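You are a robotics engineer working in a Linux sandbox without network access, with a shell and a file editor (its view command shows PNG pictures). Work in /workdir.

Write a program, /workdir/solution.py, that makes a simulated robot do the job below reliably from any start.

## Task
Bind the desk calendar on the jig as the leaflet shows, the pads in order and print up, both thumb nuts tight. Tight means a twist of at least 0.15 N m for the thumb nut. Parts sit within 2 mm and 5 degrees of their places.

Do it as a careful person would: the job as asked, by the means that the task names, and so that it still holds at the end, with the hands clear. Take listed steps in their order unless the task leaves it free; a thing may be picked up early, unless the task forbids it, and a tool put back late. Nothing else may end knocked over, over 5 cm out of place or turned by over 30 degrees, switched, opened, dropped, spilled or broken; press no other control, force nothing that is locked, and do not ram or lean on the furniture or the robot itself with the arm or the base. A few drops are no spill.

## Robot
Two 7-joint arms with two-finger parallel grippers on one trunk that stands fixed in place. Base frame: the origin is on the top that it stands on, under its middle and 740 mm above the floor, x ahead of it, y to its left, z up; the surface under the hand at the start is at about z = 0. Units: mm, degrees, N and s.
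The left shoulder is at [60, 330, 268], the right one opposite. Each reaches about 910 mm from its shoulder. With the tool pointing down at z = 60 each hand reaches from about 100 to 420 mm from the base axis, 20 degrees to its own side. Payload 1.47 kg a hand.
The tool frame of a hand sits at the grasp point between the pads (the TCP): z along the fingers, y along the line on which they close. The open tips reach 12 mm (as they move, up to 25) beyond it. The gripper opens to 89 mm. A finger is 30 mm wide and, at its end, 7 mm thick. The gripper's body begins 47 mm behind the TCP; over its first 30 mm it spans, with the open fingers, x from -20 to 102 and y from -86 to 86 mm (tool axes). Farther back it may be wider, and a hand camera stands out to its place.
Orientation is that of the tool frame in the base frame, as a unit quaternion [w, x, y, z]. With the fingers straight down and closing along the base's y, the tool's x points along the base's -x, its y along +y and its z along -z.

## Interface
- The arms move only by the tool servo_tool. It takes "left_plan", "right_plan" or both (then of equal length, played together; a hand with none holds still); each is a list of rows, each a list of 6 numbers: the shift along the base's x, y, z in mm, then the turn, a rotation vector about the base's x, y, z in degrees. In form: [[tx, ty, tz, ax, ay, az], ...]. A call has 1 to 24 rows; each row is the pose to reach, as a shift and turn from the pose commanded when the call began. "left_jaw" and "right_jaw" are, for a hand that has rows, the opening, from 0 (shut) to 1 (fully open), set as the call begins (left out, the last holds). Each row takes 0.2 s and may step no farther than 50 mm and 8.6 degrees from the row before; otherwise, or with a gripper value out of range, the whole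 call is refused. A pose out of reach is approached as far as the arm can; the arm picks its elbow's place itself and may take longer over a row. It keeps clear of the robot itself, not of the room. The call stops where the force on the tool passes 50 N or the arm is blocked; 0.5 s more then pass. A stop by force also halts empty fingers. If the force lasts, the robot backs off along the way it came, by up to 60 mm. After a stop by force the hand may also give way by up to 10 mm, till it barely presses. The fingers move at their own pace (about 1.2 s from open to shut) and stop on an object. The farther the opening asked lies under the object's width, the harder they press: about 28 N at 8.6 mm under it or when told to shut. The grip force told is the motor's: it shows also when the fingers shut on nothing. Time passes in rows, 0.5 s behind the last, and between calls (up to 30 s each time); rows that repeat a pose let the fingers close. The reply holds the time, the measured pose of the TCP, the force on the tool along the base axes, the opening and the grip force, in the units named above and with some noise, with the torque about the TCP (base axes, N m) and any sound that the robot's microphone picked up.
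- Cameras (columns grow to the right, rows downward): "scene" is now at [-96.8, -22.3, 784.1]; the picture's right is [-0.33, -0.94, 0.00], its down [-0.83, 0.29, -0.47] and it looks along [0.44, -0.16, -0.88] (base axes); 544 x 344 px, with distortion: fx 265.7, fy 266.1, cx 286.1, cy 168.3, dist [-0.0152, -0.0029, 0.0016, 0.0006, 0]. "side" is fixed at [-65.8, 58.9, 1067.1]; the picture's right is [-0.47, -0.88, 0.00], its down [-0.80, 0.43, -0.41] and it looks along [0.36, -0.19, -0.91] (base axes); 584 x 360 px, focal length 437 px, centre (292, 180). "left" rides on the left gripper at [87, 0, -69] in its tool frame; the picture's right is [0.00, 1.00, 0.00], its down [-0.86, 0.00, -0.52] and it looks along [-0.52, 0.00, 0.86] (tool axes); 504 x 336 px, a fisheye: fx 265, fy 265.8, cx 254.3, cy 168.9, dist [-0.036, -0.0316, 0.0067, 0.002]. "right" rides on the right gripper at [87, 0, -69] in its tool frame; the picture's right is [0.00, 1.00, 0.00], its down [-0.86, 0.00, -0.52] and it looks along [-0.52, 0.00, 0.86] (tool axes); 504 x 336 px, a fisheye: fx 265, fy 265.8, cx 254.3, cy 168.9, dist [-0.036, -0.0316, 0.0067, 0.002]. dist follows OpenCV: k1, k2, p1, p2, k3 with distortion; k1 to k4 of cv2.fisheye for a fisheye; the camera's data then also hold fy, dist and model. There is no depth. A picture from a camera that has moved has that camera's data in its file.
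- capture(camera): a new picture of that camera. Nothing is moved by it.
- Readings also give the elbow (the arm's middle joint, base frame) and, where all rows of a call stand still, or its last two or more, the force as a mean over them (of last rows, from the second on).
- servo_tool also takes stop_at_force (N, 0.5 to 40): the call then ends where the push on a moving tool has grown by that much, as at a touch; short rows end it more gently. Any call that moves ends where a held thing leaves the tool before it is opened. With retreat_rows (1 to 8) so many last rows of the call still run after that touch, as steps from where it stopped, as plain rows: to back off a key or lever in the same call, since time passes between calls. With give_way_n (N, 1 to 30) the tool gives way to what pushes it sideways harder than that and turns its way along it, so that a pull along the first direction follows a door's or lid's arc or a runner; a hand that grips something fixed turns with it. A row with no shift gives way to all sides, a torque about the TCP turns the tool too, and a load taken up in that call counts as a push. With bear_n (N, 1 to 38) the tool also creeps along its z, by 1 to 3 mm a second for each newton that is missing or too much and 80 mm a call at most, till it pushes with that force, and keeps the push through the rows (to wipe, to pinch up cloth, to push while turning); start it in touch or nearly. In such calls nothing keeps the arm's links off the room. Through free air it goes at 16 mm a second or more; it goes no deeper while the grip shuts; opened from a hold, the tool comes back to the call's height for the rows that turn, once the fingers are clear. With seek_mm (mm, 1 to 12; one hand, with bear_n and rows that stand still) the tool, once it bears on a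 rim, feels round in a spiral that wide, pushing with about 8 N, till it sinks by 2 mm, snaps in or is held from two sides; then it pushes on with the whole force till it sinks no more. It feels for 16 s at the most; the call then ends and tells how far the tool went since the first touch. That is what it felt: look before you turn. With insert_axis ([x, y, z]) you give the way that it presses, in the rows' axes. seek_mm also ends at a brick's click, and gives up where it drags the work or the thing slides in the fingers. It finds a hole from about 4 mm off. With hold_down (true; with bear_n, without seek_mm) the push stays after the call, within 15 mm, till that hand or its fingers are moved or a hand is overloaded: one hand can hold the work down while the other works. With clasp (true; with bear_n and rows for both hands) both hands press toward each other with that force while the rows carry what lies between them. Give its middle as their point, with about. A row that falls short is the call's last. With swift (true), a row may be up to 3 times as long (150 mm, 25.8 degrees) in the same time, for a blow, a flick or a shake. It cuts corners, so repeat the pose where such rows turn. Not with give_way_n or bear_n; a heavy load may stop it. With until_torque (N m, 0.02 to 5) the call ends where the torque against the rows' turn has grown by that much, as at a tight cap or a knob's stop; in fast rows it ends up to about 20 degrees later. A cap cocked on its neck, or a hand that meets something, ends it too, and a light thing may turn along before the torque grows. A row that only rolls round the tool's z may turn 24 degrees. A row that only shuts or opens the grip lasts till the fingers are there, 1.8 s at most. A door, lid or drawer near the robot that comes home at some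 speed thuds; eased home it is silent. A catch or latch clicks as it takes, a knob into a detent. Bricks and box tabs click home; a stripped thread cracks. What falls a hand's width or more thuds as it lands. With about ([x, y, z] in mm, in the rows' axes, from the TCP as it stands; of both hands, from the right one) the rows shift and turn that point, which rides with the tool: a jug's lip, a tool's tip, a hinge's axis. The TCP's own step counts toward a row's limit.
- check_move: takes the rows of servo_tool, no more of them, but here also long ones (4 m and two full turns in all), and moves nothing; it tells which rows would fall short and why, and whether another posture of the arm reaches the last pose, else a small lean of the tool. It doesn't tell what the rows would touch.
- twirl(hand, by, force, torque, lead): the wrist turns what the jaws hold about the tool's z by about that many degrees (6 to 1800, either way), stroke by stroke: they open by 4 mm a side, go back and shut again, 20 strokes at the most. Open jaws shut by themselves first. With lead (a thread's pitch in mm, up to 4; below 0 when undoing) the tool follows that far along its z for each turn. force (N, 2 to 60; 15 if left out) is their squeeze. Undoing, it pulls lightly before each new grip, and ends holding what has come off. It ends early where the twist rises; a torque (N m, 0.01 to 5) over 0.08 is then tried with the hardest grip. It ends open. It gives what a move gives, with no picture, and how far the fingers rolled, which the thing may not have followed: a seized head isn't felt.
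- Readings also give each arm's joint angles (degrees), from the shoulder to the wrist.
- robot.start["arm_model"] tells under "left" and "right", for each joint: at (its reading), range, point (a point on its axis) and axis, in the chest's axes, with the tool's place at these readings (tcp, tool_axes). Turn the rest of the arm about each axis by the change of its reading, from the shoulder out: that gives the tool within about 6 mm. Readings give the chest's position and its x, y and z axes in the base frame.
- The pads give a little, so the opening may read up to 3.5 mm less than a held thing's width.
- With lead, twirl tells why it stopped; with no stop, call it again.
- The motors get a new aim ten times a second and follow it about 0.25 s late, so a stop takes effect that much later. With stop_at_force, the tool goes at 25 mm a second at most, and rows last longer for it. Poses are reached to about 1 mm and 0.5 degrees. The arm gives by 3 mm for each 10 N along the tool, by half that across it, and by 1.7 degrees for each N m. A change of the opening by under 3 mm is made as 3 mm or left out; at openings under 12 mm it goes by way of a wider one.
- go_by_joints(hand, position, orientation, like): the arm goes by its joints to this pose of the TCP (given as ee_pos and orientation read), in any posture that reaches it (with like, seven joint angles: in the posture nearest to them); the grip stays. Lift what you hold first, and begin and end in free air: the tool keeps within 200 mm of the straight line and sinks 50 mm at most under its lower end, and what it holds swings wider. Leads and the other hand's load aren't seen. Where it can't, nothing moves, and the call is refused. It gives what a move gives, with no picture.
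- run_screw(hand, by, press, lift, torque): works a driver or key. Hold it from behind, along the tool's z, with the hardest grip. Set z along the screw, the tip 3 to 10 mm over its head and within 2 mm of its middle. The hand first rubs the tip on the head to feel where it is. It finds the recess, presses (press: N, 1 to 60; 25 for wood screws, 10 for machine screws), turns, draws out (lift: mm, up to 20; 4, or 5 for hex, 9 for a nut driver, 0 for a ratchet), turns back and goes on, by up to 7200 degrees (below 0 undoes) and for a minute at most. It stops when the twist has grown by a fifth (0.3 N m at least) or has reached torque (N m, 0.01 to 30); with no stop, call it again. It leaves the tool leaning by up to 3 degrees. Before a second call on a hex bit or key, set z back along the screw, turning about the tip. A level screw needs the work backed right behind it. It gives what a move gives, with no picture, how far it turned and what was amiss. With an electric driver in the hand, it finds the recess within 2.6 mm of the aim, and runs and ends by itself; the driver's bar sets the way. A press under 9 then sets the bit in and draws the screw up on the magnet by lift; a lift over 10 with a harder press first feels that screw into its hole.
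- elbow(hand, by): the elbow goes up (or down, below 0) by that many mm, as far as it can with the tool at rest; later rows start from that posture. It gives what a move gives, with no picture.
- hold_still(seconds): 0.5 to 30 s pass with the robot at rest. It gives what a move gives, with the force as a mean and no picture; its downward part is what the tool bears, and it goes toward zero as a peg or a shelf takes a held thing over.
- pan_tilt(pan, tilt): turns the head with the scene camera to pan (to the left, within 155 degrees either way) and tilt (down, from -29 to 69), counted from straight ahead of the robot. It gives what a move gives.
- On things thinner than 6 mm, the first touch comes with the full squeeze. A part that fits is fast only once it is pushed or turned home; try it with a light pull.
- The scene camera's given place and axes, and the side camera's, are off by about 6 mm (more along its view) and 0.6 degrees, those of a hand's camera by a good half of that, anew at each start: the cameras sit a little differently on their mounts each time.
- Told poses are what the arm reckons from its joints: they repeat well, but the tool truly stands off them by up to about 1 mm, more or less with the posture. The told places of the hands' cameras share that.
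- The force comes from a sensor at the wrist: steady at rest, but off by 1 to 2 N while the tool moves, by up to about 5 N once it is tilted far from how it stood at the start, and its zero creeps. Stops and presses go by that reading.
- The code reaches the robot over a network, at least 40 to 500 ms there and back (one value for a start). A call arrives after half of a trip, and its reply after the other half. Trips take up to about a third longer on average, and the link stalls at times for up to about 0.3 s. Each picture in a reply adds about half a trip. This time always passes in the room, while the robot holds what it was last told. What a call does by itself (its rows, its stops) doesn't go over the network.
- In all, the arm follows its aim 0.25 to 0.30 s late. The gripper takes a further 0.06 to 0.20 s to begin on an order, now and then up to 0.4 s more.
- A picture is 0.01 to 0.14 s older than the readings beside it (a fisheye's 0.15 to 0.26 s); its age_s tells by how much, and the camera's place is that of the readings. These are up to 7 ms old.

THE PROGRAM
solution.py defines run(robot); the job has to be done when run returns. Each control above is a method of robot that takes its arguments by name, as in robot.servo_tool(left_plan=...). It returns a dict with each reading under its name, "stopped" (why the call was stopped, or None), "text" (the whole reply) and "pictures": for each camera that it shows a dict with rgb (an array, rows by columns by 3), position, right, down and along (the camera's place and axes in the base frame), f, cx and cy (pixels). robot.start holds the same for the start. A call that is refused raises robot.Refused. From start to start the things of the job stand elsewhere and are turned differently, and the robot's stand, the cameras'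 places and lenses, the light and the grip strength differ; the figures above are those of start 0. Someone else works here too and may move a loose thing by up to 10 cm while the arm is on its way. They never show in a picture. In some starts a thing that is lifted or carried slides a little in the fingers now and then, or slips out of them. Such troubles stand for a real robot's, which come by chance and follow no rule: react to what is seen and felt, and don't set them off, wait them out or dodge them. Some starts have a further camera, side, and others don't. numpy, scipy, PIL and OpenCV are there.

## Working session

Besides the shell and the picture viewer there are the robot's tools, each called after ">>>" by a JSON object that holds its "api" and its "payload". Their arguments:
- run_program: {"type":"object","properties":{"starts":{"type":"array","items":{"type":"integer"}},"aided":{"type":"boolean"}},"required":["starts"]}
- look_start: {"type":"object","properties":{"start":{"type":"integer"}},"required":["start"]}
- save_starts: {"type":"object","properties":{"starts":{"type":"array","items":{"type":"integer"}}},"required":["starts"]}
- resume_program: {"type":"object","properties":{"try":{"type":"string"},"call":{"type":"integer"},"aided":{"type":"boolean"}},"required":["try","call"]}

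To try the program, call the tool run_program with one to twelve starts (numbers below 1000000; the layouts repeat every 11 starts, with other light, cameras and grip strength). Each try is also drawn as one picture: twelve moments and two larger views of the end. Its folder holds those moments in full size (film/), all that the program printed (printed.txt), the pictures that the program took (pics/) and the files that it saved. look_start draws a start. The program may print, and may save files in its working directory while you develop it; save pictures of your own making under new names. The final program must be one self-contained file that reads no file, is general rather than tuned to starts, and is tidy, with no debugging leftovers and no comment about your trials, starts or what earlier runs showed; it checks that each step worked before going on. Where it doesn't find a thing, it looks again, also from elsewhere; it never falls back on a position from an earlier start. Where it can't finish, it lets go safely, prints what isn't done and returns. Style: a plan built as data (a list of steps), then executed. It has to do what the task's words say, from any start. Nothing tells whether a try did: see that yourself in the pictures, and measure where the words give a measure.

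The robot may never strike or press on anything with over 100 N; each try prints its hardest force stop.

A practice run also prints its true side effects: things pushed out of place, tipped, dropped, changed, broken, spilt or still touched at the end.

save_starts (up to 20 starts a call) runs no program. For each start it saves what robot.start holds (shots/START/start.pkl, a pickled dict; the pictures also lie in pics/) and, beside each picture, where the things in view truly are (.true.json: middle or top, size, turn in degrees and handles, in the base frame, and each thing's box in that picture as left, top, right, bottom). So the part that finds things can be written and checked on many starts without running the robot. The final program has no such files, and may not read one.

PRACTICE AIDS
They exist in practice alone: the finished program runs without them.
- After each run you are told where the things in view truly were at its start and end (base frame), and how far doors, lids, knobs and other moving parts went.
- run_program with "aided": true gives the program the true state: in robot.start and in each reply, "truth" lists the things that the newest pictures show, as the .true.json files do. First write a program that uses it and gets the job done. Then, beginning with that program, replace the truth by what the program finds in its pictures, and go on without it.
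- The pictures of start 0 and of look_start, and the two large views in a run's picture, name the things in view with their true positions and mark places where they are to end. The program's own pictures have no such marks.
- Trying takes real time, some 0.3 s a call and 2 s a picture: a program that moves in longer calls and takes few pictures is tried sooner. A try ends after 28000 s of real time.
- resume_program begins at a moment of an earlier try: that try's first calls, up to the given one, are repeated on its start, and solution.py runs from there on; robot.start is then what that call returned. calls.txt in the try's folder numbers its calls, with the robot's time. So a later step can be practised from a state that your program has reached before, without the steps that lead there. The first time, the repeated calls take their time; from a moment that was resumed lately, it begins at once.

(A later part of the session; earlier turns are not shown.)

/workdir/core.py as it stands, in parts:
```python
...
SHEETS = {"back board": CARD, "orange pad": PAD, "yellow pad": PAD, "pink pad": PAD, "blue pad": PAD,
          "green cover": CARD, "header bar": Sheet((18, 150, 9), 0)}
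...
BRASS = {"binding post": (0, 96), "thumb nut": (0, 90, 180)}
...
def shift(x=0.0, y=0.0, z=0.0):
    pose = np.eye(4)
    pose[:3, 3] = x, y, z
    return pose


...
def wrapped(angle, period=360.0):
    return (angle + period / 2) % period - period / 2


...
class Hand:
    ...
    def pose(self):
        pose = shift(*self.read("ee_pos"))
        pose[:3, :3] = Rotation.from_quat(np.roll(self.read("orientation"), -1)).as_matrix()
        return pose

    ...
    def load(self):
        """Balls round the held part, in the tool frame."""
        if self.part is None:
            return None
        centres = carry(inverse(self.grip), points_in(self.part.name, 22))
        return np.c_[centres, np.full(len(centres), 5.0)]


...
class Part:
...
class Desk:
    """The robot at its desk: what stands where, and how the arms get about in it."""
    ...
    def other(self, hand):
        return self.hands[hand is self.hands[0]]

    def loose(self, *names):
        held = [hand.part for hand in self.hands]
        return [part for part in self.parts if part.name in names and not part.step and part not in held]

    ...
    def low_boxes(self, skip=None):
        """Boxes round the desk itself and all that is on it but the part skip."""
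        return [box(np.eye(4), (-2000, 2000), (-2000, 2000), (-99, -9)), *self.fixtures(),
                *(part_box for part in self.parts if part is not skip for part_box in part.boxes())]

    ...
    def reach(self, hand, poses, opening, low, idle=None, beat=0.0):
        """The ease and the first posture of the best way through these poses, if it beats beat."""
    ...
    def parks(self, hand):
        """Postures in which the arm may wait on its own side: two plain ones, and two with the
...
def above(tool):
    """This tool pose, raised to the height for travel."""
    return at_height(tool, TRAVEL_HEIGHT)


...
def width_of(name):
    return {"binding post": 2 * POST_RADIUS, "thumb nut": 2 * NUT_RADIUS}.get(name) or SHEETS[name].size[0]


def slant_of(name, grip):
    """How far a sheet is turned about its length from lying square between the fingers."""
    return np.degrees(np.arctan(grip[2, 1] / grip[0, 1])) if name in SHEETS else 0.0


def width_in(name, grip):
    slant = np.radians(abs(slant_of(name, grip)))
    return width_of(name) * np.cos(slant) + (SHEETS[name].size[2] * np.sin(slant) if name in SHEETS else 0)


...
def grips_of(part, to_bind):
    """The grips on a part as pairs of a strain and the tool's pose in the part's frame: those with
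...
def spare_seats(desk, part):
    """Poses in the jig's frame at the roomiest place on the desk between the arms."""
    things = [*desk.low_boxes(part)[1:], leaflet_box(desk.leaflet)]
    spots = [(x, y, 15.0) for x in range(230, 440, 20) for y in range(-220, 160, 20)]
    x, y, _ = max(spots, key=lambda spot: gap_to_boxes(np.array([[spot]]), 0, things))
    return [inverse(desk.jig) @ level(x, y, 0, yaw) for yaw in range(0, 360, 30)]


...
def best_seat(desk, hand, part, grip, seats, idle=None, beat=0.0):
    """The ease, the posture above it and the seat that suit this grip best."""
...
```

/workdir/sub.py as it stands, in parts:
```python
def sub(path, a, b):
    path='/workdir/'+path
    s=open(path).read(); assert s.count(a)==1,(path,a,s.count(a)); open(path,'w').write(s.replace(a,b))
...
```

```bash
cd /workdir && cut -c1-200 runs/031_start124/log.txt | grep  "seen\|choose\|=====\|TROUBLE\|bear_n\|inspect" | head -60
```

```text
    seen header bar (269.1 -123.0 8.9 | -179.7 89.2 -178.3) grain 1.07 sup 0.96
===== 0 ('bind', 'header bar', None) call 403 cpu 8 wall 13
    choose header bar (269.1 -123.0 8.9 | -179.7 89.2 -178.3) None
    choose header bar (269.1 -123.0 8.9 | -179.7 89.2 -178.3) None
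===== 1 ('drag',) call 403 cpu 8 wall 14
    seen header bar (268.8 -122.8 8.9 | -179.7 89.8 -178.3) grain 0.87 sup 0.92
409 805s servo l (12, [0.0, 55.0, 0.0, 0.0, 0.0, 0.0]) {'bear_n': 4} -> (285.8 -68.3 42.5 | 0.1 0.7 -179.5) F [-0.1, -2.3, 3.8] M [0.0, 0.03, 0.03] o 0.0 
    seen header bar (269.8 -77.4 9.0 | -179.7 89.9 -178.3) grain 1.11 sup 0.94
    choose header bar (269.8 -77.4 9.0 | -179.7 89.9 -178.3) None
    choose header bar (269.8 -77.4 9.0 | -179.7 89.9 -178.3) None
===== 2 ('drag',) call 413 cpu 25 wall 91
    seen header bar (269.4 -77.4 8.9 | 0.3 89.9 1.7) grain 0.89 sup 0.93
422 847s servo r (12, [0.0, 55.0, 0.0, 0.0, 0.0, 0.0]) {'bear_n': 4} -> (286.2 -22.4 42.2 | 0.2 0.2 -179.9) F [0.1, -1.7, 4.1] M [-0.02, 0.12, 0.03] o 0.0 
    seen header bar (270.8 -37.9 8.9 | -179.7 89.9 -178.3) grain 1.12 sup 0.96
    choose header bar (270.8 -37.9 8.9 | -179.7 89.9 -178.3) None
    choose header bar (270.8 -37.9 8.9 | -179.7 89.9 -178.3) None
===== 3 ('drag',) call 426 cpu 48 wall 174
    seen header bar (270.4 -37.7 8.6 | -129.2 89.6 -127.7) grain 0.88 sup 1.00
435 893s servo l (12, [27.5, 47.6, 0.0, 0.0, 0.0, 0.0]) {'bear_n': 4} -> (315.7 8.8 42.5 | 0.6 0.2 -179.7) F [-0.1, -2.7, 3.6] M [0.0, -0.02, 0.02] o 0.0 
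    seen header bar (291.0 -1.0 9.0 | -179.6 89.8 -178.4) grain 1.09 sup 0.92
    choose header bar (291.0 -1.0 9.0 | -179.6 89.8 -178.4) None
    choose header bar (291.0 -1.0 9.0 | -179.6 89.8 -178.4) None
===== 4 ('drag',) call 439 cpu 79 wall 280
    seen header bar (291.2 -0.9 8.2 | 23.9 89.2 25.3) grain 0.86 sup 0.97
445 946s servo l (12, [27.5, 47.6, 0.0, 0.0, 0.0, 0.0]) {'bear_n': 4} -> (322.7 45.7 42.4 | 0.2 -0.6 0.5) F [-1.9, -2.2, 4.6] M [-0.02, -0.07, 0.01] o 0.0 
!!! TROUBLE no hand can take the header bar
===== 5 ('bind', 'header bar', None) call 446 cpu 89 wall 360
    seen header bar (324.5 37.8 9.0 | -179.5 89.6 1.5) grain 1.15 sup 1.00
    choose header bar (324.5 37.8 9.0 | -179.5 89.6 1.5) None
    choose header bar (324.5 37.8 9.0 | -179.5 89.6 1.5) None
===== 6 ('drag',) call 449 cpu 118 wall 393
    seen header bar (324.6 38.0 9.1 | 34.7 89.7 -144.2) grain 0.85 sup 0.86
455 1001s servo l (12, [27.5, 47.6, 0.0, 0.0, 0.0, 0.0]) {'bear_n': 4} -> (348.3 84.4 42.3 | 0.3 0.8 60.3) F [-1.5, -1.9, 3.9] M [-0.03, -0.1, 0.01] o 0.0 
    seen header bar (347.5 80.1 8.9 | 0.5 89.5 -178.5) grain 1.16 sup 0.96
    choose header bar (347.5 80.1 8.9 | 0.5 89.5 -178.5) None
    choose header bar (347.5 80.1 8.9 | 0.5 89.5 -178.5) ('left', np.float64(0.7), '(347.5 80.1 27.5 | -0.0 -0.0 -89.1)', [-30.0, -28.0, 0.0, 143.0, -0.0, 65.0, -0.0])
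    seen header bar (346.7 79.4 9.0 | 0.6 89.4 -178.6) grain 0.85 sup 0.98
    seen header bar (346.4 78.4 8.2 | -3.8 87.5 177.0) grain 0.56 sup 0.94
    fit inspect header bar (348.7 78.7 33.6 | 1.1 87.1 -176.5) d [ 2.85 -0.08  0.17 -0.23  0.35  1.52] shown 0.62 sup 0.38 open 0.20 miss 1.11
    fit inspect header bar (350.6 78.6 33.9 | -5.7 87.6 174.9) d [ 4.83 -0.13  0.54  0.08 -0.07 -0.21] shown 0.56 sup 0.97 open 1.00 miss 0.23
    seen header bar (331.8 58.5 0.1 | 0.0 0.0 0.1) grain 1.13 sup 1.00
    choose header bar (331.8 58.5 0.1 | 0.0 0.0 0.1) ('left', np.float64(0.7), '(331.8 58.5 27.7 | 0.0 -0.0 -89.9)', [-30.0, -28.0, 0.0, 143.0, -0.0, 65.0, -0.0])
    seen header bar (331.0 58.5 0.0 | 0.0 0.0 0.2) grain 0.88 sup 0.96
    seen header bar (330.9 58.5 0.0 | 0.0 0.0 0.2) grain 0.59 sup 0.96
    fit inspect header bar (330.5 58.9 25.6 | -0.1 -0.0 0.1) d [-0.7   0.13  0.14 -0.11 -0.01 -0.05] shown 0.59 sup 1.00 open 0.80 miss 0.28
===== 7 ('thread',) call 495 cpu 151 wall 581
    fit inspect header bar (251.0 -123.4 87.8 | -0.5 0.1 179.7) d [-0.01  0.77 -0.73  0.28 -0.01  0.01] shown 0.65 sup 0.96 open 0.76 miss 0.32
```

```bash
cd /workdir && cat > t40.py <<'E'
from vw import *
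import core
def desk_at(run,k,start):
    S=pickle.load(open(glob.glob(f'runs/{run}*/states.pkl')[0],'rb'))[k][1]; D=pickle.load(open(glob.glob(f'runs/{run}*/views.pkl')[0],'rb'))
    class R: pass
    R.start=pickle.load(open(f'shots/{start%11}/start.pkl','rb')); d=Desk(R)
    d.jig,d.leaflet,d.racks=S['jig'],S['leaflet'],S['racks']; d.parts=[Part(**p) for p in S['parts']]
    w=[w for w in D['views'] if w['call']<=S['calls']][-1]
    for h,(m,j,i,g),q in zip(d.hands,S['hands'],w['postures']): h.mount,h.jig=m,j; h.reading[h.side+'_joint angles']=q
    return d
if __name__=='__main__':
  for k in (4,6):
    d=desk_at('031',k,124); p=d.loose('header bar')[0]; G=grips_of(p,False); low=d.low_boxes(p); print(len(G),p.pose.round(2),[(q.name,q.pose[:3,3].round()) for q in d.loose(*BRASS)])
    seats=spare_seats(d,p); print((d.jig@seats[0])[:3,3])
    for s,g in G[:4]:
        t=p.pose@g
        for h in d.hands:
            idle=d.parks(d.other(h))[0]
            print(s,t[:3,3].round(),h.side,round(d.reach(h,[above(t),shift(z=3)@t],33,low,idle,-9)[0],2),round(best_seat(d,h,p,g,seats,idle,-9)[0],2),slant_of(p.name,g))
E
python3 t40.py
```

```text
70 [[ -0.    -0.02   1.   290.99]
 [ -0.     1.     0.02  -0.96]
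 [ -1.    -0.    -0.     9.01]
 [  0.     0.     0.     1.  ]] [('thumb nut', array([ 295., -121.,   -0.])), ('thumb nut', array([167., -58.,  -0.]))]
[330.  60.   0.]
0.3 [291.  -1.  28.] left 1.0 -9 -89.8313985206027
0.3 [291.  -1.  28.] right 1.0 -9 -89.8313985206027
0.475 [292. -36.  28.] left -0.75 -9 -89.8313985206027
0.475 [292. -36.  28.] right -0.75 -9 -89.8313985206027
0.475 [290.  34.  28.] left 1.0 -9 -89.8313985206027
0.475 [290.  34.  28.] right 1.0 -9 -89.8313985206027
0.575 [292. -56.  28.] left -1.19 -9 -89.8313985206027
0.575 [292. -56.  28.] right -1.19 -9 -89.8313985206027
70 [[  0.01   0.02  -1.   324.45]
 [  0.    -1.    -0.02  37.85]
 [ -1.    -0.    -0.01   8.99]
 [  0.     0.     0.     1.  ]] [('thumb nut', array([ 295., -121.,   -0.])), ('thumb nut', array([167., -58.,  -0.]))]
[330.  60.   0.]
0.3 [324.  38.  28.] left 1.0 -9 -89.59480331293821
0.3 [324.  38.  28.] right 1.0 -9 -89.59480331293821
0.475 [324.  73.  28.] left 0.99 -9 -89.59480331293821
0.475 [324.  73.  28.] right 1.0 -9 -89.59480331293821
0.475 [325.   3.  28.] left 1.0 -9 -89.59480331293821
0.475 [325.   3.  28.] right 1.0 -9 -89.59480331293821
0.575 [323.  93.  28.] left 0.96 -9 -89.59480331293821
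0.575 [323.  93.  28.] right 1.0 -9 -89.59480331293821
```

```bash
cd /workdir && python3 - <<'E'
from sub import *
sub('src/7a_grips.py','''    return np.degrees(np.arctan(grip[2, 1] / grip[0, 1])) if name in SHEETS else 0.0
''','''    across, along = np.degrees(np.arctan2((grip[2, 1], grip[0, 2]), (grip[0, 1], -grip[2, 2])))
    return along + wrapped(across - along, 180) if name in SHEETS else 0.0
''')
sub('src/7a_grips.py','''    return width_of(name) * np.cos(slant) + ''','''    return width_of(name) * abs(np.cos(slant)) + ''')
E
cat src/[1-9]*.py > core.py; python3 t40.py | grep -v "^ \[" | head -8; cat stress.sh; ./stress.sh 'SALT=5; CHANCE={None: 0.35}; BACK=(0,0,1,2,3,4,6)'
```

```text
70 [[ -0.    -0.02   1.   290.99]
[330.  60.   0.]
0.3 [291.  -1.  28.] left 1.0 1.0 90.1686014793973
0.3 [291.  -1.  28.] right 1.0 1.0 90.1686014793973
0.475 [292. -36.  28.] left -0.75 1.0 90.1686014793973
0.475 [292. -36.  28.] right -0.75 1.0 90.1686014793973
0.475 [290.  34.  28.] left 1.0 1.0 90.1686014793973
0.475 [290.  34.  28.] right 1.0 1.0 90.1686014793973
#!/bin/bash
# stress.sh 'SALT=..; CHANCE=..; BACK=..' [RUN STATE]
(echo "$1"; cat dev_stress.py dev_job.py) > /tmp/h.py; ./dev.sh /tmp/h.py $2 $3
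```

>>> {"api": "run_program", "payload": {"starts": [129,130,131,132,133,134], "aided": true}}

```text
start 129: the program ran to its end; ended at 994 s after 564 calls; force stops 0; side effects: none; picture: runs/032_start129/film.png
truly, at the start (base frame, mm): back board middle [315.0, -391.0, 19.0], turned -92.0 degrees; orange pad middle [334.0, 231.0, 20.0], turned -84.0 degrees; yellow pad middle [408.0, -394.0, 20.0], turned -92.0 degrees; pink pad middle [519.0, 252.0, 20.0], turned -84.0 degrees; blue pad middle [222.0, -388.0, 20.0], turned -92.0 degrees; green cover middle [427.0, 242.0, 19.0], turned -84.0 degrees; walnut header bar middle [493.0, -171.0, 5.0], turned -110.0 degrees; binding post middle [160.0, -8.0, 25.0], turned -121.0 degrees; binding post middle [476.0, 27.0, 25.0], turned 29.0 degrees; thumb nut middle [398.0, -236.0, 7.0], turned -135.0 degrees; thumb nut middle [248.0, -234.0, 7.0], turned -11.0 degrees; leaflet middle [644.0, -90.0, 133.0], turned -90.0 degrees; pad board middle [315.0, -391.0, 9.0], turned -92.0 degrees; pocket notebook middle [647.0, -580.0, 6.0], turned -86.0 degrees; pad board middle [427.0, 242.0, 9.0], turned -84.0 degrees
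truly, at the end (base frame, mm): back board middle [332.0, -175.0, 31.0], turned -90.0 degrees; orange pad middle [332.0, -175.0, 36.0], turned -90.0 degrees; yellow pad middle [332.0, -175.0, 42.0], turned 90.0 degrees; pink pad middle [332.0, -175.0, 48.0], turned -90.0 degrees; blue pad middle [332.0, -175.0, 54.0], turned -90.0 degrees; green cover middle [332.0, -176.0, 58.0], turned -90.0 degrees; walnut header bar middle [350.0, -175.0, 64.0], turned -89.0 degrees; binding post middle [350.0, -220.0, 51.0], turned 180.0 degrees; binding post middle [350.0, -130.0, 51.0], turned 0.0 degrees; thumb nut middle [369.0, -179.0, 11.0], turned -90.0 degrees; thumb nut middle [248.0, -234.0, 7.0], turned -11.0 degrees; pad board middle [315.0, -391.0, 9.0], turned -92.0 degrees; pocket notebook middle [647.0, -580.0, 6.0], turned -86.0 degrees
DROP binding post at (50.2 78.2 49.3 | 0.3 0.2 6.3) call 84
Setback: the binding post slipped out of the fingers.
DROP yellow pad at (28.3 -47.5 91.1 | -0.1 -0.1 -0.5) call 225
Setback: the yellow pad slipped out of the fingers.
Setback: the blue pad does not lie as it was last seen.
DROP thumb nut at (36.9 -0.2 86.9 | -0.2 -0.0 0.7) call 405
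Setback: the thumb nut slipped out of the fingers.
Traceback (most recent call last):
  File "solution.py", line 2150, in search
    try: return _search(self, views)
                ~~~~~~~^^^^^^^^^^^^^
  File "solution.py", line 1701, in search
    raise Trouble("not found: " + ", ".join(desk.missing()))
<run_path>.Trouble: not found: thumb nut

During handling of the above exception, another exception occurred:

Traceback (most recent call last):
  File "solution.py", line 1860, in deliver
    hand = next((hand for hand in self.desk.hands if hand.part), None) or self.fetch(name, seats)
                                                                          ~~~~~~~~~~^^^^^^^^^^^^^
  File "solution.py", line 1878, in fetch
    self.eyes.search()
    ~~~~~~~~~~~~~~~~^^
  File "solution.py", line 2152, in search
    if "not found" in str(t): raise RuntimeError(str(t))
                              ^^^^^^^^^^^^^^^^^^^^^^^^^^
RuntimeError: not found: thumb nut
calls 564 views 126 time 993.5 cpu 210

start 130: the program ran to its end; ended at 1377 s after 598 calls; force stops 0; side effects: none; picture: runs/032_start130/film.png
truly, at the start (base frame, mm): back board middle [350.0, -415.0, 19.0], turned -75.0 degrees; orange pad middle [274.0, 256.0, 20.0], turned -97.0 degrees; yellow pad middle [440.0, -392.0, 20.0], turned -75.0 degrees; pink pad middle [459.0, 234.0, 20.0], turned -97.0 degrees; blue pad middle [260.0, -439.0, 20.0], turned -75.0 degrees; green cover middle [366.0, 245.0, 19.0], turned -97.0 degrees; walnut header bar middle [429.0, 41.0, 5.0], turned -108.0 degrees; binding post middle [390.0, -116.0, 25.0], turned -26.0 degrees; binding post middle [215.0, -156.0, 25.0], turned 14.0 degrees; thumb nut middle [211.0, -8.0, 7.0], turned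 167.0 degrees; thumb nut middle [542.0, -307.0, 7.0], turned 145.0 degrees; leaflet middle [630.0, -18.0, 133.0], turned -89.0 degrees; pad board middle [350.0, -415.0, 9.0], turned -75.0 degrees; pad board middle [366.0, 245.0, 9.0], turned -97.0 degrees
truly, at the end (base frame, mm): back board middle [332.0, -176.0, 31.0], turned -89.0 degrees; orange pad middle [332.0, -175.0, 36.0], turned -90.0 degrees; yellow pad middle [332.0, -175.0, 42.0], turned -89.0 degrees; pink pad middle [332.0, -175.0, 48.0], turned -89.0 degrees; blue pad middle [332.0, -175.0, 54.0], turned -90.0 degrees; green cover middle [332.0, -175.0, 58.0], turned -90.0 degrees; walnut header bar middle [350.0, -175.0, 64.0], turned -90.0 degrees; binding post middle [350.0, -220.0, 51.0], turned 86.0 degrees; binding post middle [350.0, -130.0, 51.0], turned -4.0 degrees; thumb nut middle [350.0, -220.0, 75.0], turned 7.0 degrees; thumb nut middle [350.0, -130.0, 75.0], turned 114.0 degrees; pad board middle [366.0, 245.0, 9.0], turned -97.0 degrees; pad board middle [350.0, -415.0, 9.0], turned -75.0 degrees; twine ball middle [677.0, 390.0, 37.0], turned -86.0 degrees; leaflet middle [630.0, -18.0, 133.0], turned -89.0 degrees; pocket notebook middle [647.0, -580.0, 6.0], turned -86.0 degrees
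DROP binding post at (13.9 45.4 50.1 | -0.1 0.0 0.2) call 75
Setback: the binding post slipped out of the fingers.
DROP binding post at (14.6 37.0 95.2 | -2.1 3.5 10.0) call 166
Setback: the binding post slipped out of the fingers.
DROP pink pad at (-3.9 0.2 92.6 | -0.0 -0.2 0.5) call 342
Setback: the pink pad slipped out of the fingers.
DROP blue pad at (3.8 -39.1 91.1 | -1.0 -1.0 1.0) call 362
Setback: the blue pad slipped out of the fingers.
DROP thumb nut at (6.9 49.5 91.0 | 0.2 -0.4 172.3) call 464
Setback: the thumb nut slipped out of the fingers.
solution.py:1649: UserWarning: Gimbal lock detected. Setting third angle to zero since it is not possible to uniquely determine all angles.
  part.update(seen)
solution.py:1880: UserWarning: Gimbal lock detected. Setting third angle to zero since it is not possible to uniquely determine all angles.
  choice = choose(desk, part, seats, grips_of(part, True), self.mishaps)
solution.py:1882: UserWarning: Gimbal lock detected. Setting third angle to zero since it is not possible to uniquely determine all angles.
  relay = choose(desk, part, spare_seats(desk, part), grips_of(part, False), self.mishaps)
solution.py:1710: UserWarning: Gimbal lock detected. Setting third angle to zero since it is not possible to uniquely determine all angles.
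  seen = fit(view, part.name, part.pose, resting_freedom(part.name, part.pose), 4.0)
solution.py:1717: UserWarning: Gimbal lock detected. Setting third angle to zero since it is not possible to uniquely determine all angles.
  part.update(seen)
The calendar is bound.
calls 598 views 119 time 1376.5 cpu 157

start 131: the program ran to its end; ended at 2782 s after 757 calls; force stops 0; side effects: none; picture: runs/032_start131/film.png
truly, at the start (base frame, mm): back board middle [320.0, -457.0, 19.0], turned -63.0 degrees; orange pad middle [257.0, 217.0, 20.0], turned -89.0 degrees; yellow pad middle [403.0, -415.0, 20.0], turned -63.0 degrees; pink pad middle [443.0, 222.0, 20.0], turned -89.0 degrees; blue pad middle [237.0, -498.0, 20.0], turned -63.0 degrees; green cover middle [350.0, 220.0, 19.0], turned -89.0 degrees; walnut header bar middle [230.0, -134.0, 5.0], turned 87.0 degrees; binding post middle [224.0, -3.0, 25.0], turned 116.0 degrees; binding post middle [597.0, 142.0, 25.0], turned 133.0 degrees; thumb nut middle [483.0, 7.0, 7.0], turned 18.0 degrees; thumb nut middle [470.0, -284.0, 7.0], turned 162.0 degrees; pad board middle [320.0, -457.0, 9.0], turned -63.0 degrees; leaflet middle [641.0, -110.0, 133.0], turned -90.0 degrees; scented candle middle [657.0, -60.0, 600.0], turned -81.0 degrees; scented candle middle [658.0, 52.0, 600.0], turned -99.0 degrees; scented candle middle [657.0, -178.0, 600.0], turned -84.0 degrees
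truly, at the end (base frame, mm): back board middle [330.0, -175.0, 31.0], turned -91.0 degrees; orange pad middle [331.0, -175.0, 36.0], turned -91.0 degrees; yellow pad middle [331.0, -175.0, 42.0], turned -91.0 degrees; pink pad middle [330.0, -174.0, 48.0], turned -92.0 degrees; blue pad middle [330.0, -174.0, 54.0], turned -92.0 degrees; green cover middle [330.0, -174.0, 58.0], turned -92.0 degrees; walnut header bar middle [349.0, -175.0, 64.0], turned 88.0 degrees; binding post middle [384.0, -172.0, 25.0], turned 100.0 degrees; thumb nut middle [350.0, -130.0, 75.0], turned -94.0 degrees; thumb nut middle [348.0, -221.0, 76.0], turned 119.0 degrees; pad board middle [350.0, 220.0, 9.0], turned -89.0 degrees; pad board middle [320.0, -457.0, 9.0], turned -63.0 degrees; twine ball middle [677.0, 390.0, 37.0], turned -86.0 degrees; pocket notebook middle [647.0, -580.0, 6.0], turned -86.0 degrees
DROP binding post at (48.5 3.7 47.3 | 2.9 -2.4 5.7) call 118
Setback: the binding post slipped out of the fingers.
DROP orange pad at (-4.2 0.6 93.8 | 0.0 -0.2 0.2) call 168
Setback: the orange pad slipped out of the fingers.
DROP green cover at (12.4 36.1 95.3 | -2.1 2.7 -0.3) call 279
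Setback: the green cover slipped out of the fingers.
Setback: the nut does not get tight.
Setback: the thumb nut slipped out of the fingers.
solution.py:1649: UserWarning: Gimbal lock detected. Setting third angle to zero since it is not possible to uniquely determine all angles.
  part.update(seen)
solution.py:1880: UserWarning: Gimbal lock detected. Setting third angle to zero since it is not possible to uniquely determine all angles.
  choice = choose(desk, part, seats, grips_of(part, True), self.mishaps)
solution.py:1882: UserWarning: Gimbal lock detected. Setting third angle to zero since it is not possible to uniquely determine all angles.
  relay = choose(desk, part, spare_seats(desk, part), grips_of(part, False), self.mishaps)
solution.py:1710: UserWarning: Gimbal lock detected. Setting third angle to zero since it is not possible to uniquely determine all angles.
  seen = fit(view, part.name, part.pose, resting_freedom(part.name, part.pose), 4.0)
solution.py:1717: UserWarning: Gimbal lock detected. Setting third angle to zero since it is not possible to uniquely determine all angles.
  part.update(seen)
Setback: the nut does not get tight.
Setback: the nut does not get tight.
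Setback: the thumb nut slipped out of the fingers.
Setback: the nut does not get tight.
Giving up: a step failed 6 times.
Not yet bound: thumb nut.
calls 757 views 120 time 2782.3 cpu 179

start 132: the program ran to its end; ended at 800 s after 429 calls; force stops 0; side effects: none; picture: runs/032_start132/film.png
truly, at the start (base frame, mm): back board middle [345.0, -456.0, 19.0], turned -83.0 degrees; orange pad middle [241.0, 215.0, 20.0], turned -91.0 degrees; yellow pad middle [437.0, -444.0, 20.0], turned -83.0 degrees; pink pad middle [427.0, 212.0, 20.0], turned -91.0 degrees; blue pad middle [252.0, -467.0, 20.0], turned -83.0 degrees; green cover middle [334.0, 214.0, 19.0], turned -91.0 degrees; walnut header bar middle [205.0, -90.0, 5.0], turned -87.0 degrees; binding post middle [384.0, -262.0, 25.0], turned -76.0 degrees; binding post middle [393.0, -104.0, 25.0], turned 145.0 degrees; thumb nut middle [114.0, -30.0, 7.0], turned 180.0 degrees; thumb nut middle [275.0, 21.0, 7.0], turned -56.0 degrees; leaflet middle [591.0, -110.0, 133.0], turned -90.0 degrees; pad board middle [345.0, -456.0, 9.0], turned -83.0 degrees; pad board middle [334.0, 214.0, 9.0], turned -91.0 degrees; pocket notebook middle [597.0, -580.0, 6.0], turned -86.0 degrees
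truly, at the end (base frame, mm): back board middle [283.0, -175.0, 31.0], turned -90.0 degrees; orange pad middle [282.0, -175.0, 36.0], turned -90.0 degrees; yellow pad middle [282.0, -175.0, 42.0], turned -89.0 degrees; pink pad middle [283.0, -175.0, 48.0], turned -90.0 degrees; blue pad middle [282.0, -175.0, 54.0], turned -89.0 degrees; green cover middle [280.0, -163.0, 69.0], turned -90.0 degrees; walnut header bar middle [205.0, -90.0, 5.0], turned -87.0 degrees; binding post middle [300.0, -220.0, 51.0], turned -90.0 degrees; binding post middle [300.0, -130.0, 51.0], turned 90.0 degrees; thumb nut middle [114.0, -30.0, 7.0], turned 180.0 degrees; thumb nut middle [275.0, 21.0, 7.0], turned -56.0 degrees; pad board middle [334.0, 214.0, 9.0], turned -91.0 degrees; pad board middle [345.0, -456.0, 9.0], turned -83.0 degrees; twine ball middle [627.0, 390.0, 37.0], turned -86.0 degrees; pocket notebook middle [597.0, -580.0, 6.0], turned -86.0 degrees
DROP yellow pad at (2.6 -4.2 95.9 | 0.0 0.0 0.4) call 178
Setback: the yellow pad slipped out of the fingers.
DROP green cover at (1.6 11.2 95.9 | -0.5 0.8 -0.3) call 273
Setback: the green cover slipped out of the fingers.
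Traceback (most recent call last):
  File "solution.py", line 2150, in search
    try: return _search(self, views)
                ~~~~~~~^^^^^^^^^^^^^
  File "solution.py", line 1701, in search
    raise Trouble("not found: " + ", ".join(desk.missing()))
<run_path>.Trouble: not found: green cover

During handling of the above exception, another exception occurred:

Traceback (most recent call last):
  File "solution.py", line 1860, in deliver
    hand = next((hand for hand in self.desk.hands if hand.part), None) or self.fetch(name, seats)
                                                                          ~~~~~~~~~~^^^^^^^^^^^^^
  File "solution.py", line 1878, in fetch
    self.eyes.search()
    ~~~~~~~~~~~~~~~~^^
  File "solution.py", line 2152, in search
    if "not found" in str(t): raise RuntimeError(str(t))
                              ^^^^^^^^^^^^^^^^^^^^^^^^^^
RuntimeError: not found: green cover
calls 429 views 99 time 799.8 cpu 247

start 133: the program ran to its end; ended at 972 s after 346 calls; force stops 0; side effects: none; picture: runs/032_start133/film.png
truly, at the start (base frame, mm): back board middle [329.0, -464.0, 19.0], turned -104.0 degrees; orange pad middle [241.0, 255.0, 20.0], turned -99.0 degrees; yellow pad middle [419.0, -486.0, 20.0], turned -104.0 degrees; pink pad middle [425.0, 225.0, 20.0], turned -99.0 degrees; blue pad middle [238.0, -442.0, 20.0], turned -104.0 degrees; green cover middle [333.0, 240.0, 19.0], turned -99.0 degrees; walnut header bar middle [354.0, -1.0, 5.0], turned -113.0 degrees; binding post middle [346.0, -188.0, 25.0], turned 123.0 degrees; binding post middle [199.0, -21.0, 25.0], turned 57.0 degrees; thumb nut middle [149.0, -281.0, 7.0], turned 55.0 degrees; thumb nut middle [401.0,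 -283.0, 7.0], turned -42.0 degrees; leaflet middle [573.0, -106.0, 133.0], turned -88.0 degrees; pad board middle [329.0, -464.0, 9.0], turned -104.0 degrees; scented candle middle [603.0, 160.0, 600.0], turned -93.0 degrees; pocket notebook middle [597.0, -580.0, 6.0], turned -86.0 degrees; scented candle middle [610.0, 267.0, 600.0], turned -80.0 degrees
truly, at the end (base frame, mm): back board middle [274.0, -174.0, 32.0], turned -90.0 degrees; orange pad middle [241.0, 255.0, 20.0], turned -99.0 degrees; yellow pad middle [419.0, -486.0, 20.0], turned -104.0 degrees; pink pad middle [425.0, 225.0, 20.0], turned -99.0 degrees; blue pad middle [238.0, -442.0, 20.0], turned -104.0 degrees; green cover middle [333.0, 240.0, 19.0], turned -99.0 degrees; walnut header bar middle [354.0, -1.0, 5.0], turned -113.0 degrees; binding post middle [327.0, -129.0, 19.0], turned 101.0 degrees; binding post middle [327.0, -221.0, 19.0], turned 159.0 degrees; thumb nut middle [149.0, -281.0, 7.0], turned 55.0 degrees; thumb nut middle [401.0, -283.0, 7.0], turned -42.0 degrees; leaflet middle [573.0, -106.0, 133.0], turned -88.0 degrees; pad board middle [329.0, -464.0, 9.0], turned -104.0 degrees; pocket notebook middle [597.0, -580.0, 6.0], turned -86.0 degrees; pad board middle [333.0, 240.0, 9.0], turned -99.0 degrees
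Setback: the back board slipped out of the fingers.
Setback: the back board is not seen in its place.
Traceback (most recent call last):
  File "solution.py", line 2150, in search
    try: return _search(self, views)
                ~~~~~~~^^^^^^^^^^^^^
  File "solution.py", line 1701, in search
    raise Trouble("not found: " + ", ".join(desk.missing()))
<run_path>.Trouble: not found: back board

During handling of the above exception, another exception occurred:

Traceback (most recent call last):
  File "solution.py", line 1860, in deliver
    hand = next((hand for hand in self.desk.hands if hand.part), None) or self.fetch(name, seats)
                                                                          ~~~~~~~~~~^^^^^^^^^^^^^
  File "solution.py", line 1878, in fetch
    self.eyes.search()
    ~~~~~~~~~~~~~~~~^^
  File "solution.py", line 2152, in search
    if "not found" in str(t): raise RuntimeError(str(t))
                              ^^^^^^^^^^^^^^^^^^^^^^^^^^
RuntimeError: not found: back board
calls 346 views 76 time 972.4 cpu 548

start 134: the program ran to its end; ended at 596 s after 307 calls; force stops 0; side effects: none; picture: runs/032_start134/film.png
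truly, at the start (base frame, mm): back board middle [334.0, -465.0, 19.0], turned -92.0 degrees; orange pad middle [283.0, 225.0, 20.0], turned -86.0 degrees; yellow pad middle [427.0, -468.0, 20.0], turned -92.0 degrees; pink pad middle [469.0, 238.0, 20.0], turned -86.0 degrees; blue pad middle [241.0, -461.0, 20.0], turned -92.0 degrees; green cover middle [376.0, 231.0, 19.0], turned -86.0 degrees; walnut header bar middle [359.0, -304.0, 5.0], turned -166.0 degrees; binding post middle [323.0, -157.0, 25.0], turned -25.0 degrees; binding post middle [315.0, -49.0, 25.0], turned -147.0 degrees; thumb nut middle [406.0, 25.0, 7.0], turned -109.0 degrees; thumb nut middle [209.0, -195.0, 7.0], turned 102.0 degrees; pad board middle [334.0, -465.0, 9.0], turned -92.0 degrees; leaflet middle [589.0, -154.0, 133.0], turned -90.0 degrees; pad board middle [376.0, 231.0, 9.0], turned -86.0 degrees
truly, at the end (base frame, mm): back board middle [334.0, -465.0, 19.0], turned -92.0 degrees; orange pad middle [283.0, 225.0, 20.0], turned -86.0 degrees; yellow pad middle [427.0, -468.0, 20.0], turned -92.0 degrees; pink pad middle [469.0, 238.0, 20.0], turned -86.0 degrees; blue pad middle [241.0, -461.0, 20.0], turned -92.0 degrees; green cover middle [376.0, 231.0, 19.0], turned -86.0 degrees; walnut header bar middle [359.0, -304.0, 5.0], turned -166.0 degrees; binding post middle [291.0, -194.0, 55.0], turned -8.0 degrees; binding post middle [300.0, -130.0, 51.0], turned 180.0 degrees; thumb nut middle [406.0, 25.0, 7.0], turned -109.0 degrees; thumb nut middle [209.0, -195.0, 7.0], turned 102.0 degrees; twine ball middle [627.0, 390.0, 37.0], turned -86.0 degrees; pad board middle [334.0, -465.0, 9.0], turned -92.0 degrees; pad board middle [376.0, 231.0, 9.0],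 turned -86.0 degrees; pocket notebook middle [597.0, -580.0, 6.0], turned -86.0 degrees; leaflet middle [589.0, -154.0, 133.0], turned -90.0 degrees
DROP binding post at (14.3 41.4 49.7 | -0.5 -0.7 6.8) call 74
Setback: the binding post slipped out of the fingers.
Setback: the binding post slipped out of the fingers.
DROP binding post at (5.4 -19.5 49.4 | -1.2 1.6 -1.3) call 169
Setback: the binding post slipped out of the fingers.
Traceback (most recent call last):
  File "solution.py", line 2150, in search
    try: return _search(self, views)
                ~~~~~~~^^^^^^^^^^^^^
  File "solution.py", line 1701, in search
    raise Trouble("not found: " + ", ".join(desk.missing()))
<run_path>.Trouble: not found: binding post

During handling of the above exception, another exception occurred:

Traceback (most recent call last):
  File "solution.py", line 1860, in deliver
    hand = next((hand for hand in self.desk.hands if hand.part), None) or self.fetch(name, seats)
                                                                          ~~~~~~~~~~^^^^^^^^^^^^^
  File "solution.py", line 1878, in fetch
    self.eyes.search()
    ~~~~~~~~~~~~~~~~^^
  File "solution.py", line 2152, in search
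    if "not found" in str(t): raise RuntimeError(str(t))
                              ^^^^^^^^^^^^^^^^^^^^^^^^^^
RuntimeError: not found: binding post
calls 307 views 76 time 595.8 cpu 222
```

```bash
cd /workdir; grep -n "=====\|TROUBLE" runs/032_start133/log.txt | cut -c1-150; awk '/back board.*call/{c++} c>=1' runs/032_start133/log.txt | grep -v " go_by\| hold_\|text:" | cut -c1-210 | sed -n 1,75p
```

```text
91:===== 0 ('bind', 'binding post', 0) call 62 cpu 69 wall 283
111:===== 1 ('set_post',) call 75 cpu 71 wall 317
136:===== 2 ('bind', 'binding post', 1) call 92 cpu 71 wall 349
154:===== 3 ('set_post',) call 105 cpu 72 wall 377
174:===== 4 ('bind', 'back board', None) call 118 cpu 72 wall 400
197:!!! TROUBLE the back board slipped out of the fingers
199:===== 5 ('bind', 'back board', None) call 136 cpu 78 wall 450
233:===== 6 ('thread',) call 160 cpu 101 wall 537
266:!!! TROUBLE the back board is not seen in its place
268:===== 7 ('bind', 'back board', None) call 186 cpu 101 wall 608
301:!!! TROUBLE the robot refused go_by_joints: it found no way there; nothing moved
303:!!! TROUBLE the robot refused go_by_joints: it found no way there; nothing moved
306:!!! TROUBLE the left hand did not get through (out of reach)
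308:!!! TROUBLE the robot refused go_by_joints: it found no way there; nothing moved
310:!!! TROUBLE the robot refused go_by_joints: it found no way there; nothing moved
312:!!! TROUBLE the robot refused go_by_joints: it found no way there; nothing moved
313:!!! TROUBLE the robot finds no way for its left arm
416:!!! TROUBLE the robot refused go_by_joints: it found no way there; nothing moved
439:!!! TROUBLE not found: back board
===== 4 ('bind', 'back board', None) call 118 cpu 72 wall 400
    choose back board (329.2 -465.1 17.0 | 0.0 0.0 -13.6) ('right', np.float64(0.9), '(329.2 -465.1 36.1 | 0.0 -0.0 76.4)', [-19.0, -31.0, 25.0, 142.0, 14.0, 66.0, -12.0])
119 198s servo l (2, [0.0, 0.0, 23.8, 0.0, 0.0, 0.0])  -> (305.2 -220.1 149.3 | 0.4 0.5 1.9) F [0.0, -0.2, -0.3] M [0.02, -0.01, 0.0] o 20.7 
124 capture {'camera': 'right'} view 31
    seen back board (329.5 -463.7 17.0 | 0.0 0.0 -13.8) grain 0.84 sup 0.99
125 209s servo r (5, [0.1, 1.3, -78.8, -0.2, -0.1, -0.4]) {'right_jaw': 0.797752808988764} -> (328.9 -463.4 70.8 | -0.1 0.2 76.4) F [0.3, 0.1, 0.4] M [-0.03, 0.05, -0.01] o 70.9 
126 capture {'camera': 'right'} view 32
    seen back board (328.9 -464.1 17.0 | 0.0 0.0 -13.8) grain 0.58 sup 0.97
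127 212s servo r (2, [0.0, -0.7, -9.8, 0.3, 0.1, -0.2])  -> (328.6 -464.6 61.3 | -0.1 0.2 75.7) F [0.3, 0.2, 0.0] M [-0.05, 0.05, -0.01] o 70.9 
128 213s servo r (2, [0.3, 0.5, -0.3, 0.3, 0.1, 0.4])  -> (329.9 -464.0 61.3 | 0.0 -0.3 76.2) F [0.4, 0.0, 0.1] M [-0.02, 0.06, -0.01] o 70.9 
129 214s servo r (2, [-1.0, -0.1, -0.3, -0.3, 0.0, -0.0])  -> (328.7 -463.8 61.3 | 0.0 -0.3 76.2) F [0.4, 0.2, 0.3] M [-0.05, 0.06, -0.01] o 70.9 
130 217s servo r (8, [0.2, -0.3, -25.3, -0.3, 0.0, -0.0]) {'stop_at_force': 6.0} -> (328.8 -463.9 35.5 | -0.1 0.2 76.2) F [0.1, 0.1, 0.2] M [-0.04, 0.03, -0.01] o 70.9 
131 219s servo r (5, [0.0, 0.0, 0.0, 0.0, 0.0, 0.0]) {'right_jaw': 0.5280898876404494} -> (328.7 -463.9 35.7 | -0.1 0.2 76.2) F [0.1, 0.2, 0.7] M [-0.01, 0.01, 0.01] o 56.0 
132 220s servo r (6, [0.0, 0.0, 25.0, 0.0, 0.0, 0.0])  -> (328.8 -465.0 60.4 | -0.1 0.2 76.2) F [0.1, -0.1, 0.0] M [0.01, 0.03, -0.01] o 56.0 
133 capture {'camera': 'right'} view 33
    fit inspect back board (328.9 -465.0 41.4 | 0.1 0.0 -13.8) d [-0.14  0.19 -0.32  0.09  0.03  0.03] shown 0.81 sup 0.97 open 0.98 miss 0.26
134 222s servo r (2, [0.0, 0.0, -5.4, 0.0, 0.0, 0.0])  -> (328.6 -464.7 54.7 | -0.1 0.2 76.2) F [0.1, -0.1, 0.2] M [0.01, 0.03, 0.0] o 56.0 
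135 225s servo r (15, [-46.2, 290.1, 60.3, -0.1, -0.0, 13.7])  -> (282.2 -174.1 115.7 | -0.1 0.6 89.8) F [0.2, 0.1, 0.0] M [-0.03, 0.04, -0.01] o 46.7 stopped in row 15 (right hand): the held thing left the too
!!! TROUBLE the back board slipped out of the fingers
136 227s servo r (5, [0.0, 0.0, 34.3, 0.0, 0.0, 0.0])  -> (281.9 -174.3 150.4 | -0.1 0.6 89.7) F [0.1, 0.2, 0.1] M [-0.04, 0.03, -0.02] o 46.7 
===== 5 ('bind', 'back board', None) call 136 cpu 78 wall 450
139 capture {'camera': 'right'} view 34
    fit in_seat back board (284.6 -173.1 30.8 | -0.1 -1.2 -0.1) d [ 2.06  1.5   0.79 -0.07 -1.16 -0.03] shown 1.00 sup 0.60 open 0.33 miss 0.79
142 capture {'camera': 'right'} view 35
    fit in_seat back board (284.5 -173.5 31.0 | 1.3 0.7 -0.3) d [ 1.94  1.09  0.99  1.35  0.7  -0.24] shown 0.96 sup 0.56 open 0.64 miss 0.76
143 235s servo r (2, [0.0, 0.0, 10.1, 0.0, 0.0, 0.0])  -> (286.5 -174.7 150.2 | -0.0 -0.1 -135.2) F [0.0, -0.1, 0.5] M [0.0, 0.01, -0.01] o 46.7 
146 capture {'camera': 'right'} view 36
    seen back board (262.1 -173.0 29.8 | 0.0 0.0 1.7) grain 1.03 sup 0.93
    choose back board (262.1 -173.0 29.8 | 0.0 0.0 1.7) ('right', np.float64(0.47), '(262.1 -173.0 48.9 | 0.0 -0.0 91.7)', [-19.0, -31.0, 25.0, 142.0, 14.0, 66.0, -12.0])
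149 capture {'camera': 'right'} view 37
    seen back board (262.2 -173.1 29.9 | 0.0 0.0 1.8) grain 0.80 sup 0.90
150 263s servo r (5, [0.2, -0.1, -65.6, 0.0, -0.2, 0.0]) {'right_jaw': 0.797752808988764} -> (262.4 -173.0 84.5 | 0.2 -0.0 91.8) F [0.2, -0.4, 0.3] M [0.05, 0.03, 0.0] o 70.9 
151 capture {'camera': 'right'} view 38
    seen thumb nut (151.6 -279.9 -0.0 | 0.0 0.0 -4.2) grain 0.73 sup 1.00
    seen thumb nut (398.7 -282.5 -0.0 | 0.0 0.0 -9.9) grain 0.78 sup 1.00
    seen back board (262.3 -173.7 29.7 | 0.2 -0.2 1.8) grain 0.58 sup 0.84
152 270s servo r (3, [-0.2, -0.7, -10.7, 0.2, -0.4, 0.1])  -> (261.7 -173.5 74.0 | -0.4 0.1 91.8) F [0.3, -0.2, 0.2] M [0.02, 0.05, 0.0] o 70.9 
153 271s servo r (2, [0.5, -0.2, -0.2, 0.3, 0.2, 0.1])  -> (262.8 -174.0 73.9 | -0.4 -0.4 91.7) F [0.2, 0.0, 0.3] M [-0.02, 0.04, 0.0] o 70.9 
154 272s servo r (2, [-0.6, 0.3, -0.1, -0.2, 0.2, 0.1])  -> (261.7 -173.8 73.8 | -0.4 -0.4 91.7) F [0.3, -0.2, 0.3] M [0.01, 0.05, -0.01] o 70.9 
155 274s servo r (8, [0.5, 0.1, -25.0, -0.2, 0.2, 0.1]) {'stop_at_force': 6.0} -> (262.8 -173.4 48.7 | 0.2 0.1 92.3) F [0.1, 0.2, 0.6] M [-0.01, 0.02, 0.0] o 70.9 
156 276s servo r (5, [0.0, 0.0, 0.0, 0.0, 0.0, 0.0]) {'right_jaw': 0.5280898876404494} -> (264.9 -172.4 51.8 | -0.6 -0.2 92.2) F [1.1, -0.2, 7.4] M [-0.28, -0.11, -0.03] o 56.0 
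157 278s servo r (6, [0.0, 0.0, 25.0, 0.0, 0.0, 0.0])  -> (262.5 -173.2 73.7 | -0.1 -0.1 92.1) F [0.2, -0.1, -0.1] M [0.0, 0.04, -0.01] o 56.0 
158 capture {'camera': 'right'} view 39
    fit inspect back board (262.5 -173.7 51.4 | 0.1 -0.0 2.2) d [ 2.77  0.85 -0.2   0.08 -0.28  0.48] shown 0.83 sup 0.91 open 0.95 miss 0.34
159 280s servo r (4, [0.0, 0.0, 41.3, 0.0, 0.0, 0.0])  -> (263.0 -173.9 115.2 | -0.1 -0.1 92.1) F [0.2, -0.2, 0.0] M [0.02, 0.03, -0.01] o 56.0 
160 281s servo r (2, [19.6, -0.2, -0.2, -0.1, 0.0, -2.4])  -> (282.7 -174.1 114.5 | -0.1 -0.1 89.8) F [-0.1, -0.1, -0.3] M [0.0, 0.0, -0.01] o 56.0 
===== 6 ('thread',) call 160 cpu 101 wall 537
161 282s servo r (2, [-0.1, 0.0, -4.2, -0.1, 0.0, -0.1])  -> (282.5 -174.1 110.3 | -0.1 -0.1 89.8) F [0.2, 0.2, -0.2] M [-0.04, 0.03, -0.01] o 56.0 
162 capture {'camera': 'right'} view 40
    fit inspect back board (282.5 -174.6 88.2 | 0.1 0.5 -0.0) d [ 0.04 -0.05  0.12  0.03  0.49 -0.02] shown 0.83 sup 0.91 open 0.93 miss 0.32
163 283s servo r (2, [-0.1, 0.1, -7.2, -0.1, -0.5, -0.1])  -> (281.2 -173.8 103.0 | -0.5 0.5 89.8) F [0.4, 0.0, -0.1] M [-0.02, 0.06, -0.01] o 56.0 
164 284s servo r (2, [1.2, -0.2, 0.0, 0.4, -0.1, -0.1])  -> (282.6 -174.0 103.2 | -0.6 -0.0 89.4) F [0.4, 0.0, -0.4] M [-0.02, 0.06, -0.01] o 56.0 
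165 289s servo r (24, [-0.2, -0.0, -44.2, -0.0, 0.1, 0.4]) {'stop_at_force': 7.0} -> (283.1 -173.8 60.1 | -0.6 -0.0 89.8) F [-1.4, -0.4, 3.5] M [0.13, -0.02, 0.06] o 56.0 
166 290s servo r (4, [-0.7, -0.2, -5.0, -0.0, 0.1, -0.1]) {'stop_at_force': 7.0} -> (283.0 -173.9 59.9 | -0.6 -0.0 89.8) F [0.0, -0.2, 0.2] M [0.0, 0.03, 0.0] o 56.0 stopped in row 2 (right hand): the force on 
167 291s servo r (2, [0.0, 0.0, 2.0, 0.0, 0.0, 0.0])  -> (282.9 -173.7 61.6 | -0.6 -0.0 89.8) F [0.1, 0.0, -0.1] M [-0.02, 0.03, -0.01] o 56.0 
168 292s servo r (2, [-0.9, 0.0, 0.0, -0.0, 0.1, 0.1])  -> (282.8 -173.8 61.5 | -0.6 -0.0 89.8) F [0.0, 0.0, -0.1] M [-0.02, 0.02, 0.0] o 56.0 
169 293s servo r (2, [-0.8, 0.1, 0.0, -0.0, 0.1, 0.1])  -> (281.7 -173.7 61.7 | -0.1 -0.1 90.3) F [0.3, 0.0, 0.1] M [-0.02, 0.06, 0.0] o 56.0 
170 294s servo r (5, [0.3, 0.0, -6.6, -0.1, -0.5, -0.4]) {'stop_at_force': 7.0} -> (281.7 -173.6 58.7 | -0.6 -0.0 89.8) F [-0.4, -0.6, 0.6] M [-0.02, 0.01, -0.01] o 56.0 stopped in row 4 (right hand): the force
171 296s servo r (2, [0.0, 0.0, 2.0, 0.0, 0.0, 0.0])  -> (281.9 -173.7 60.7 | -0.6 -0.0 89.8) F [-0.1, 0.2, -0.2] M [-0.05, -0.02, 0.0] o 56.0 
172 296s servo r (2, [0.5, -1.0, 0.0, -0.0, 0.1, 0.2])  -> (281.7 -174.7 60.4 | -0.6 -0.0 89.8) F [-0.1, 0.2, -0.2] M [-0.06, -0.01, -0.01] o 56.0 
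173 298s servo r (2, [0.7, -0.0, 0.0, -0.0, 0.1, 0.2])  -> (282.8 -174.5 60.5 | -0.5 0.5 90.3) F [0.0, -0.3, -0.1] M [0.03, -0.01, 0.0] o 56.0 
174 298s servo r (4, [-0.4, -0.2, -5.4, 0.4, -0.1, -0.3]) {'stop_at_force': 7.0} -> (282.8 -174.5 59.4 | -0.7 0.2 90.3) F [-0.1, -0.2, 0.2] M [-0.02, 0.03, -0.02] o 56.0 stopped in row 3 (right hand): the force
175 300s servo r (2, [0.0, 0.0, 2.0, 0.0, 0.0, 0.0])  -> (282.7 -174.7 61.9 | -0.4 0.1 90.0) F [0.5, -0.1, -0.1] M [0.0, 0.07, 0.0] o 56.0 
176 300s servo r (2, [0.2, 1.4, 0.0, 0.0, -0.1, -0.2])  -> (282.9 -173.6 61.5 | -0.4 0.1 90.0) F [0.4, -0.3, -0.1] M [0.02, 0.07, -0.01] o 56.0 
177 302s servo r (2, [-0.0, 0.3, 0.0, 0.0, -0.1, -0.2])  -> (282.8 -173.7 61.4 | -0.4 0.1 89.5) F [0.5, -0.2, 0.0] M [0.02, 0.08, 0.0] o 56.0 
178 303s servo r (5, [0.1, 0.4, -6.3, 0.0, -0.1, 0.3]) {'stop_at_force': 7.0} -> (283.3 -173.0 59.9 | -0.6 -0.2 89.6) F [0.0, -0.2, 0.3] M [-0.01, 0.03, -0.02] o 56.0 stopped in row 4 (right hand): the force on
179 304s servo r (2, [0.0, 0.0, 2.0, 0.0, 0.0, 0.0])  -> (283.1 -172.8 61.6 | -0.6 -0.2 89.7) F [0.0, -0.2, 0.1] M [0.0, 0.01, -0.01] o 56.0 
180 305s servo r (2, [-1.7, -1.4, 0.0, -0.3, 0.0, -0.2])  -> (280.8 -174.6 61.6 | -0.6 0.3 89.6) F [0.5, 0.0, 0.0] M [-0.02, 0.07, -0.01] o 56.0 
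181 306s servo r (2, [0.6, 0.4, 0.0, 0.3, 0.1, -0.1])  -> (281.8 -174.7 61.7 | -0.7 -0.2 89.7) F [0.3, 0.1, 0.0] M [-0.03, 0.06, 0.0] o 56.0 
182 308s servo r (5, [-0.4, 0.5, -6.6, -0.3, 0.2, -0.2]) {'stop_at_force': 7.0} -> (281.4 -173.6 57.6 | -0.9 -0.1 89.2) F [-0.1, -0.1, 0.5] M [-0.06, 0.06, -0.02] o 56.0 stopped in row 5 (right hand): the force
183 310s servo r (5, [0.0, 0.0, 0.0, 0.0, 0.0, 0.0]) {'right_jaw': 0.797752808988764} -> (281.4 -173.6 57.6 | -0.9 -0.1 89.2) F [0.5, 0.1, 0.2] M [-0.03, 0.07, 0.0] o 71.2 
184 311s servo r (6, [0.0, 0.0, 45.0, 0.0, 0.0, 0.0])  -> (281.4 -174.1 102.9 | -0.9 -0.1 89.2) F [0.2, -0.1, -0.1] M [0.0, 0.03, -0.01] o 71.2 
185 capture {'camera': 'right'} view 41
    fit in_seat back board (283.5 -174.2 31.3 | -0.6 0.3 -0.3) d [ 0.96  0.43  1.28 -0.55  0.27 -0.19] shown 1.00 sup 0.60 open 0.25 miss 0.81
!!! TROUBLE the back board is not seen in its place
```

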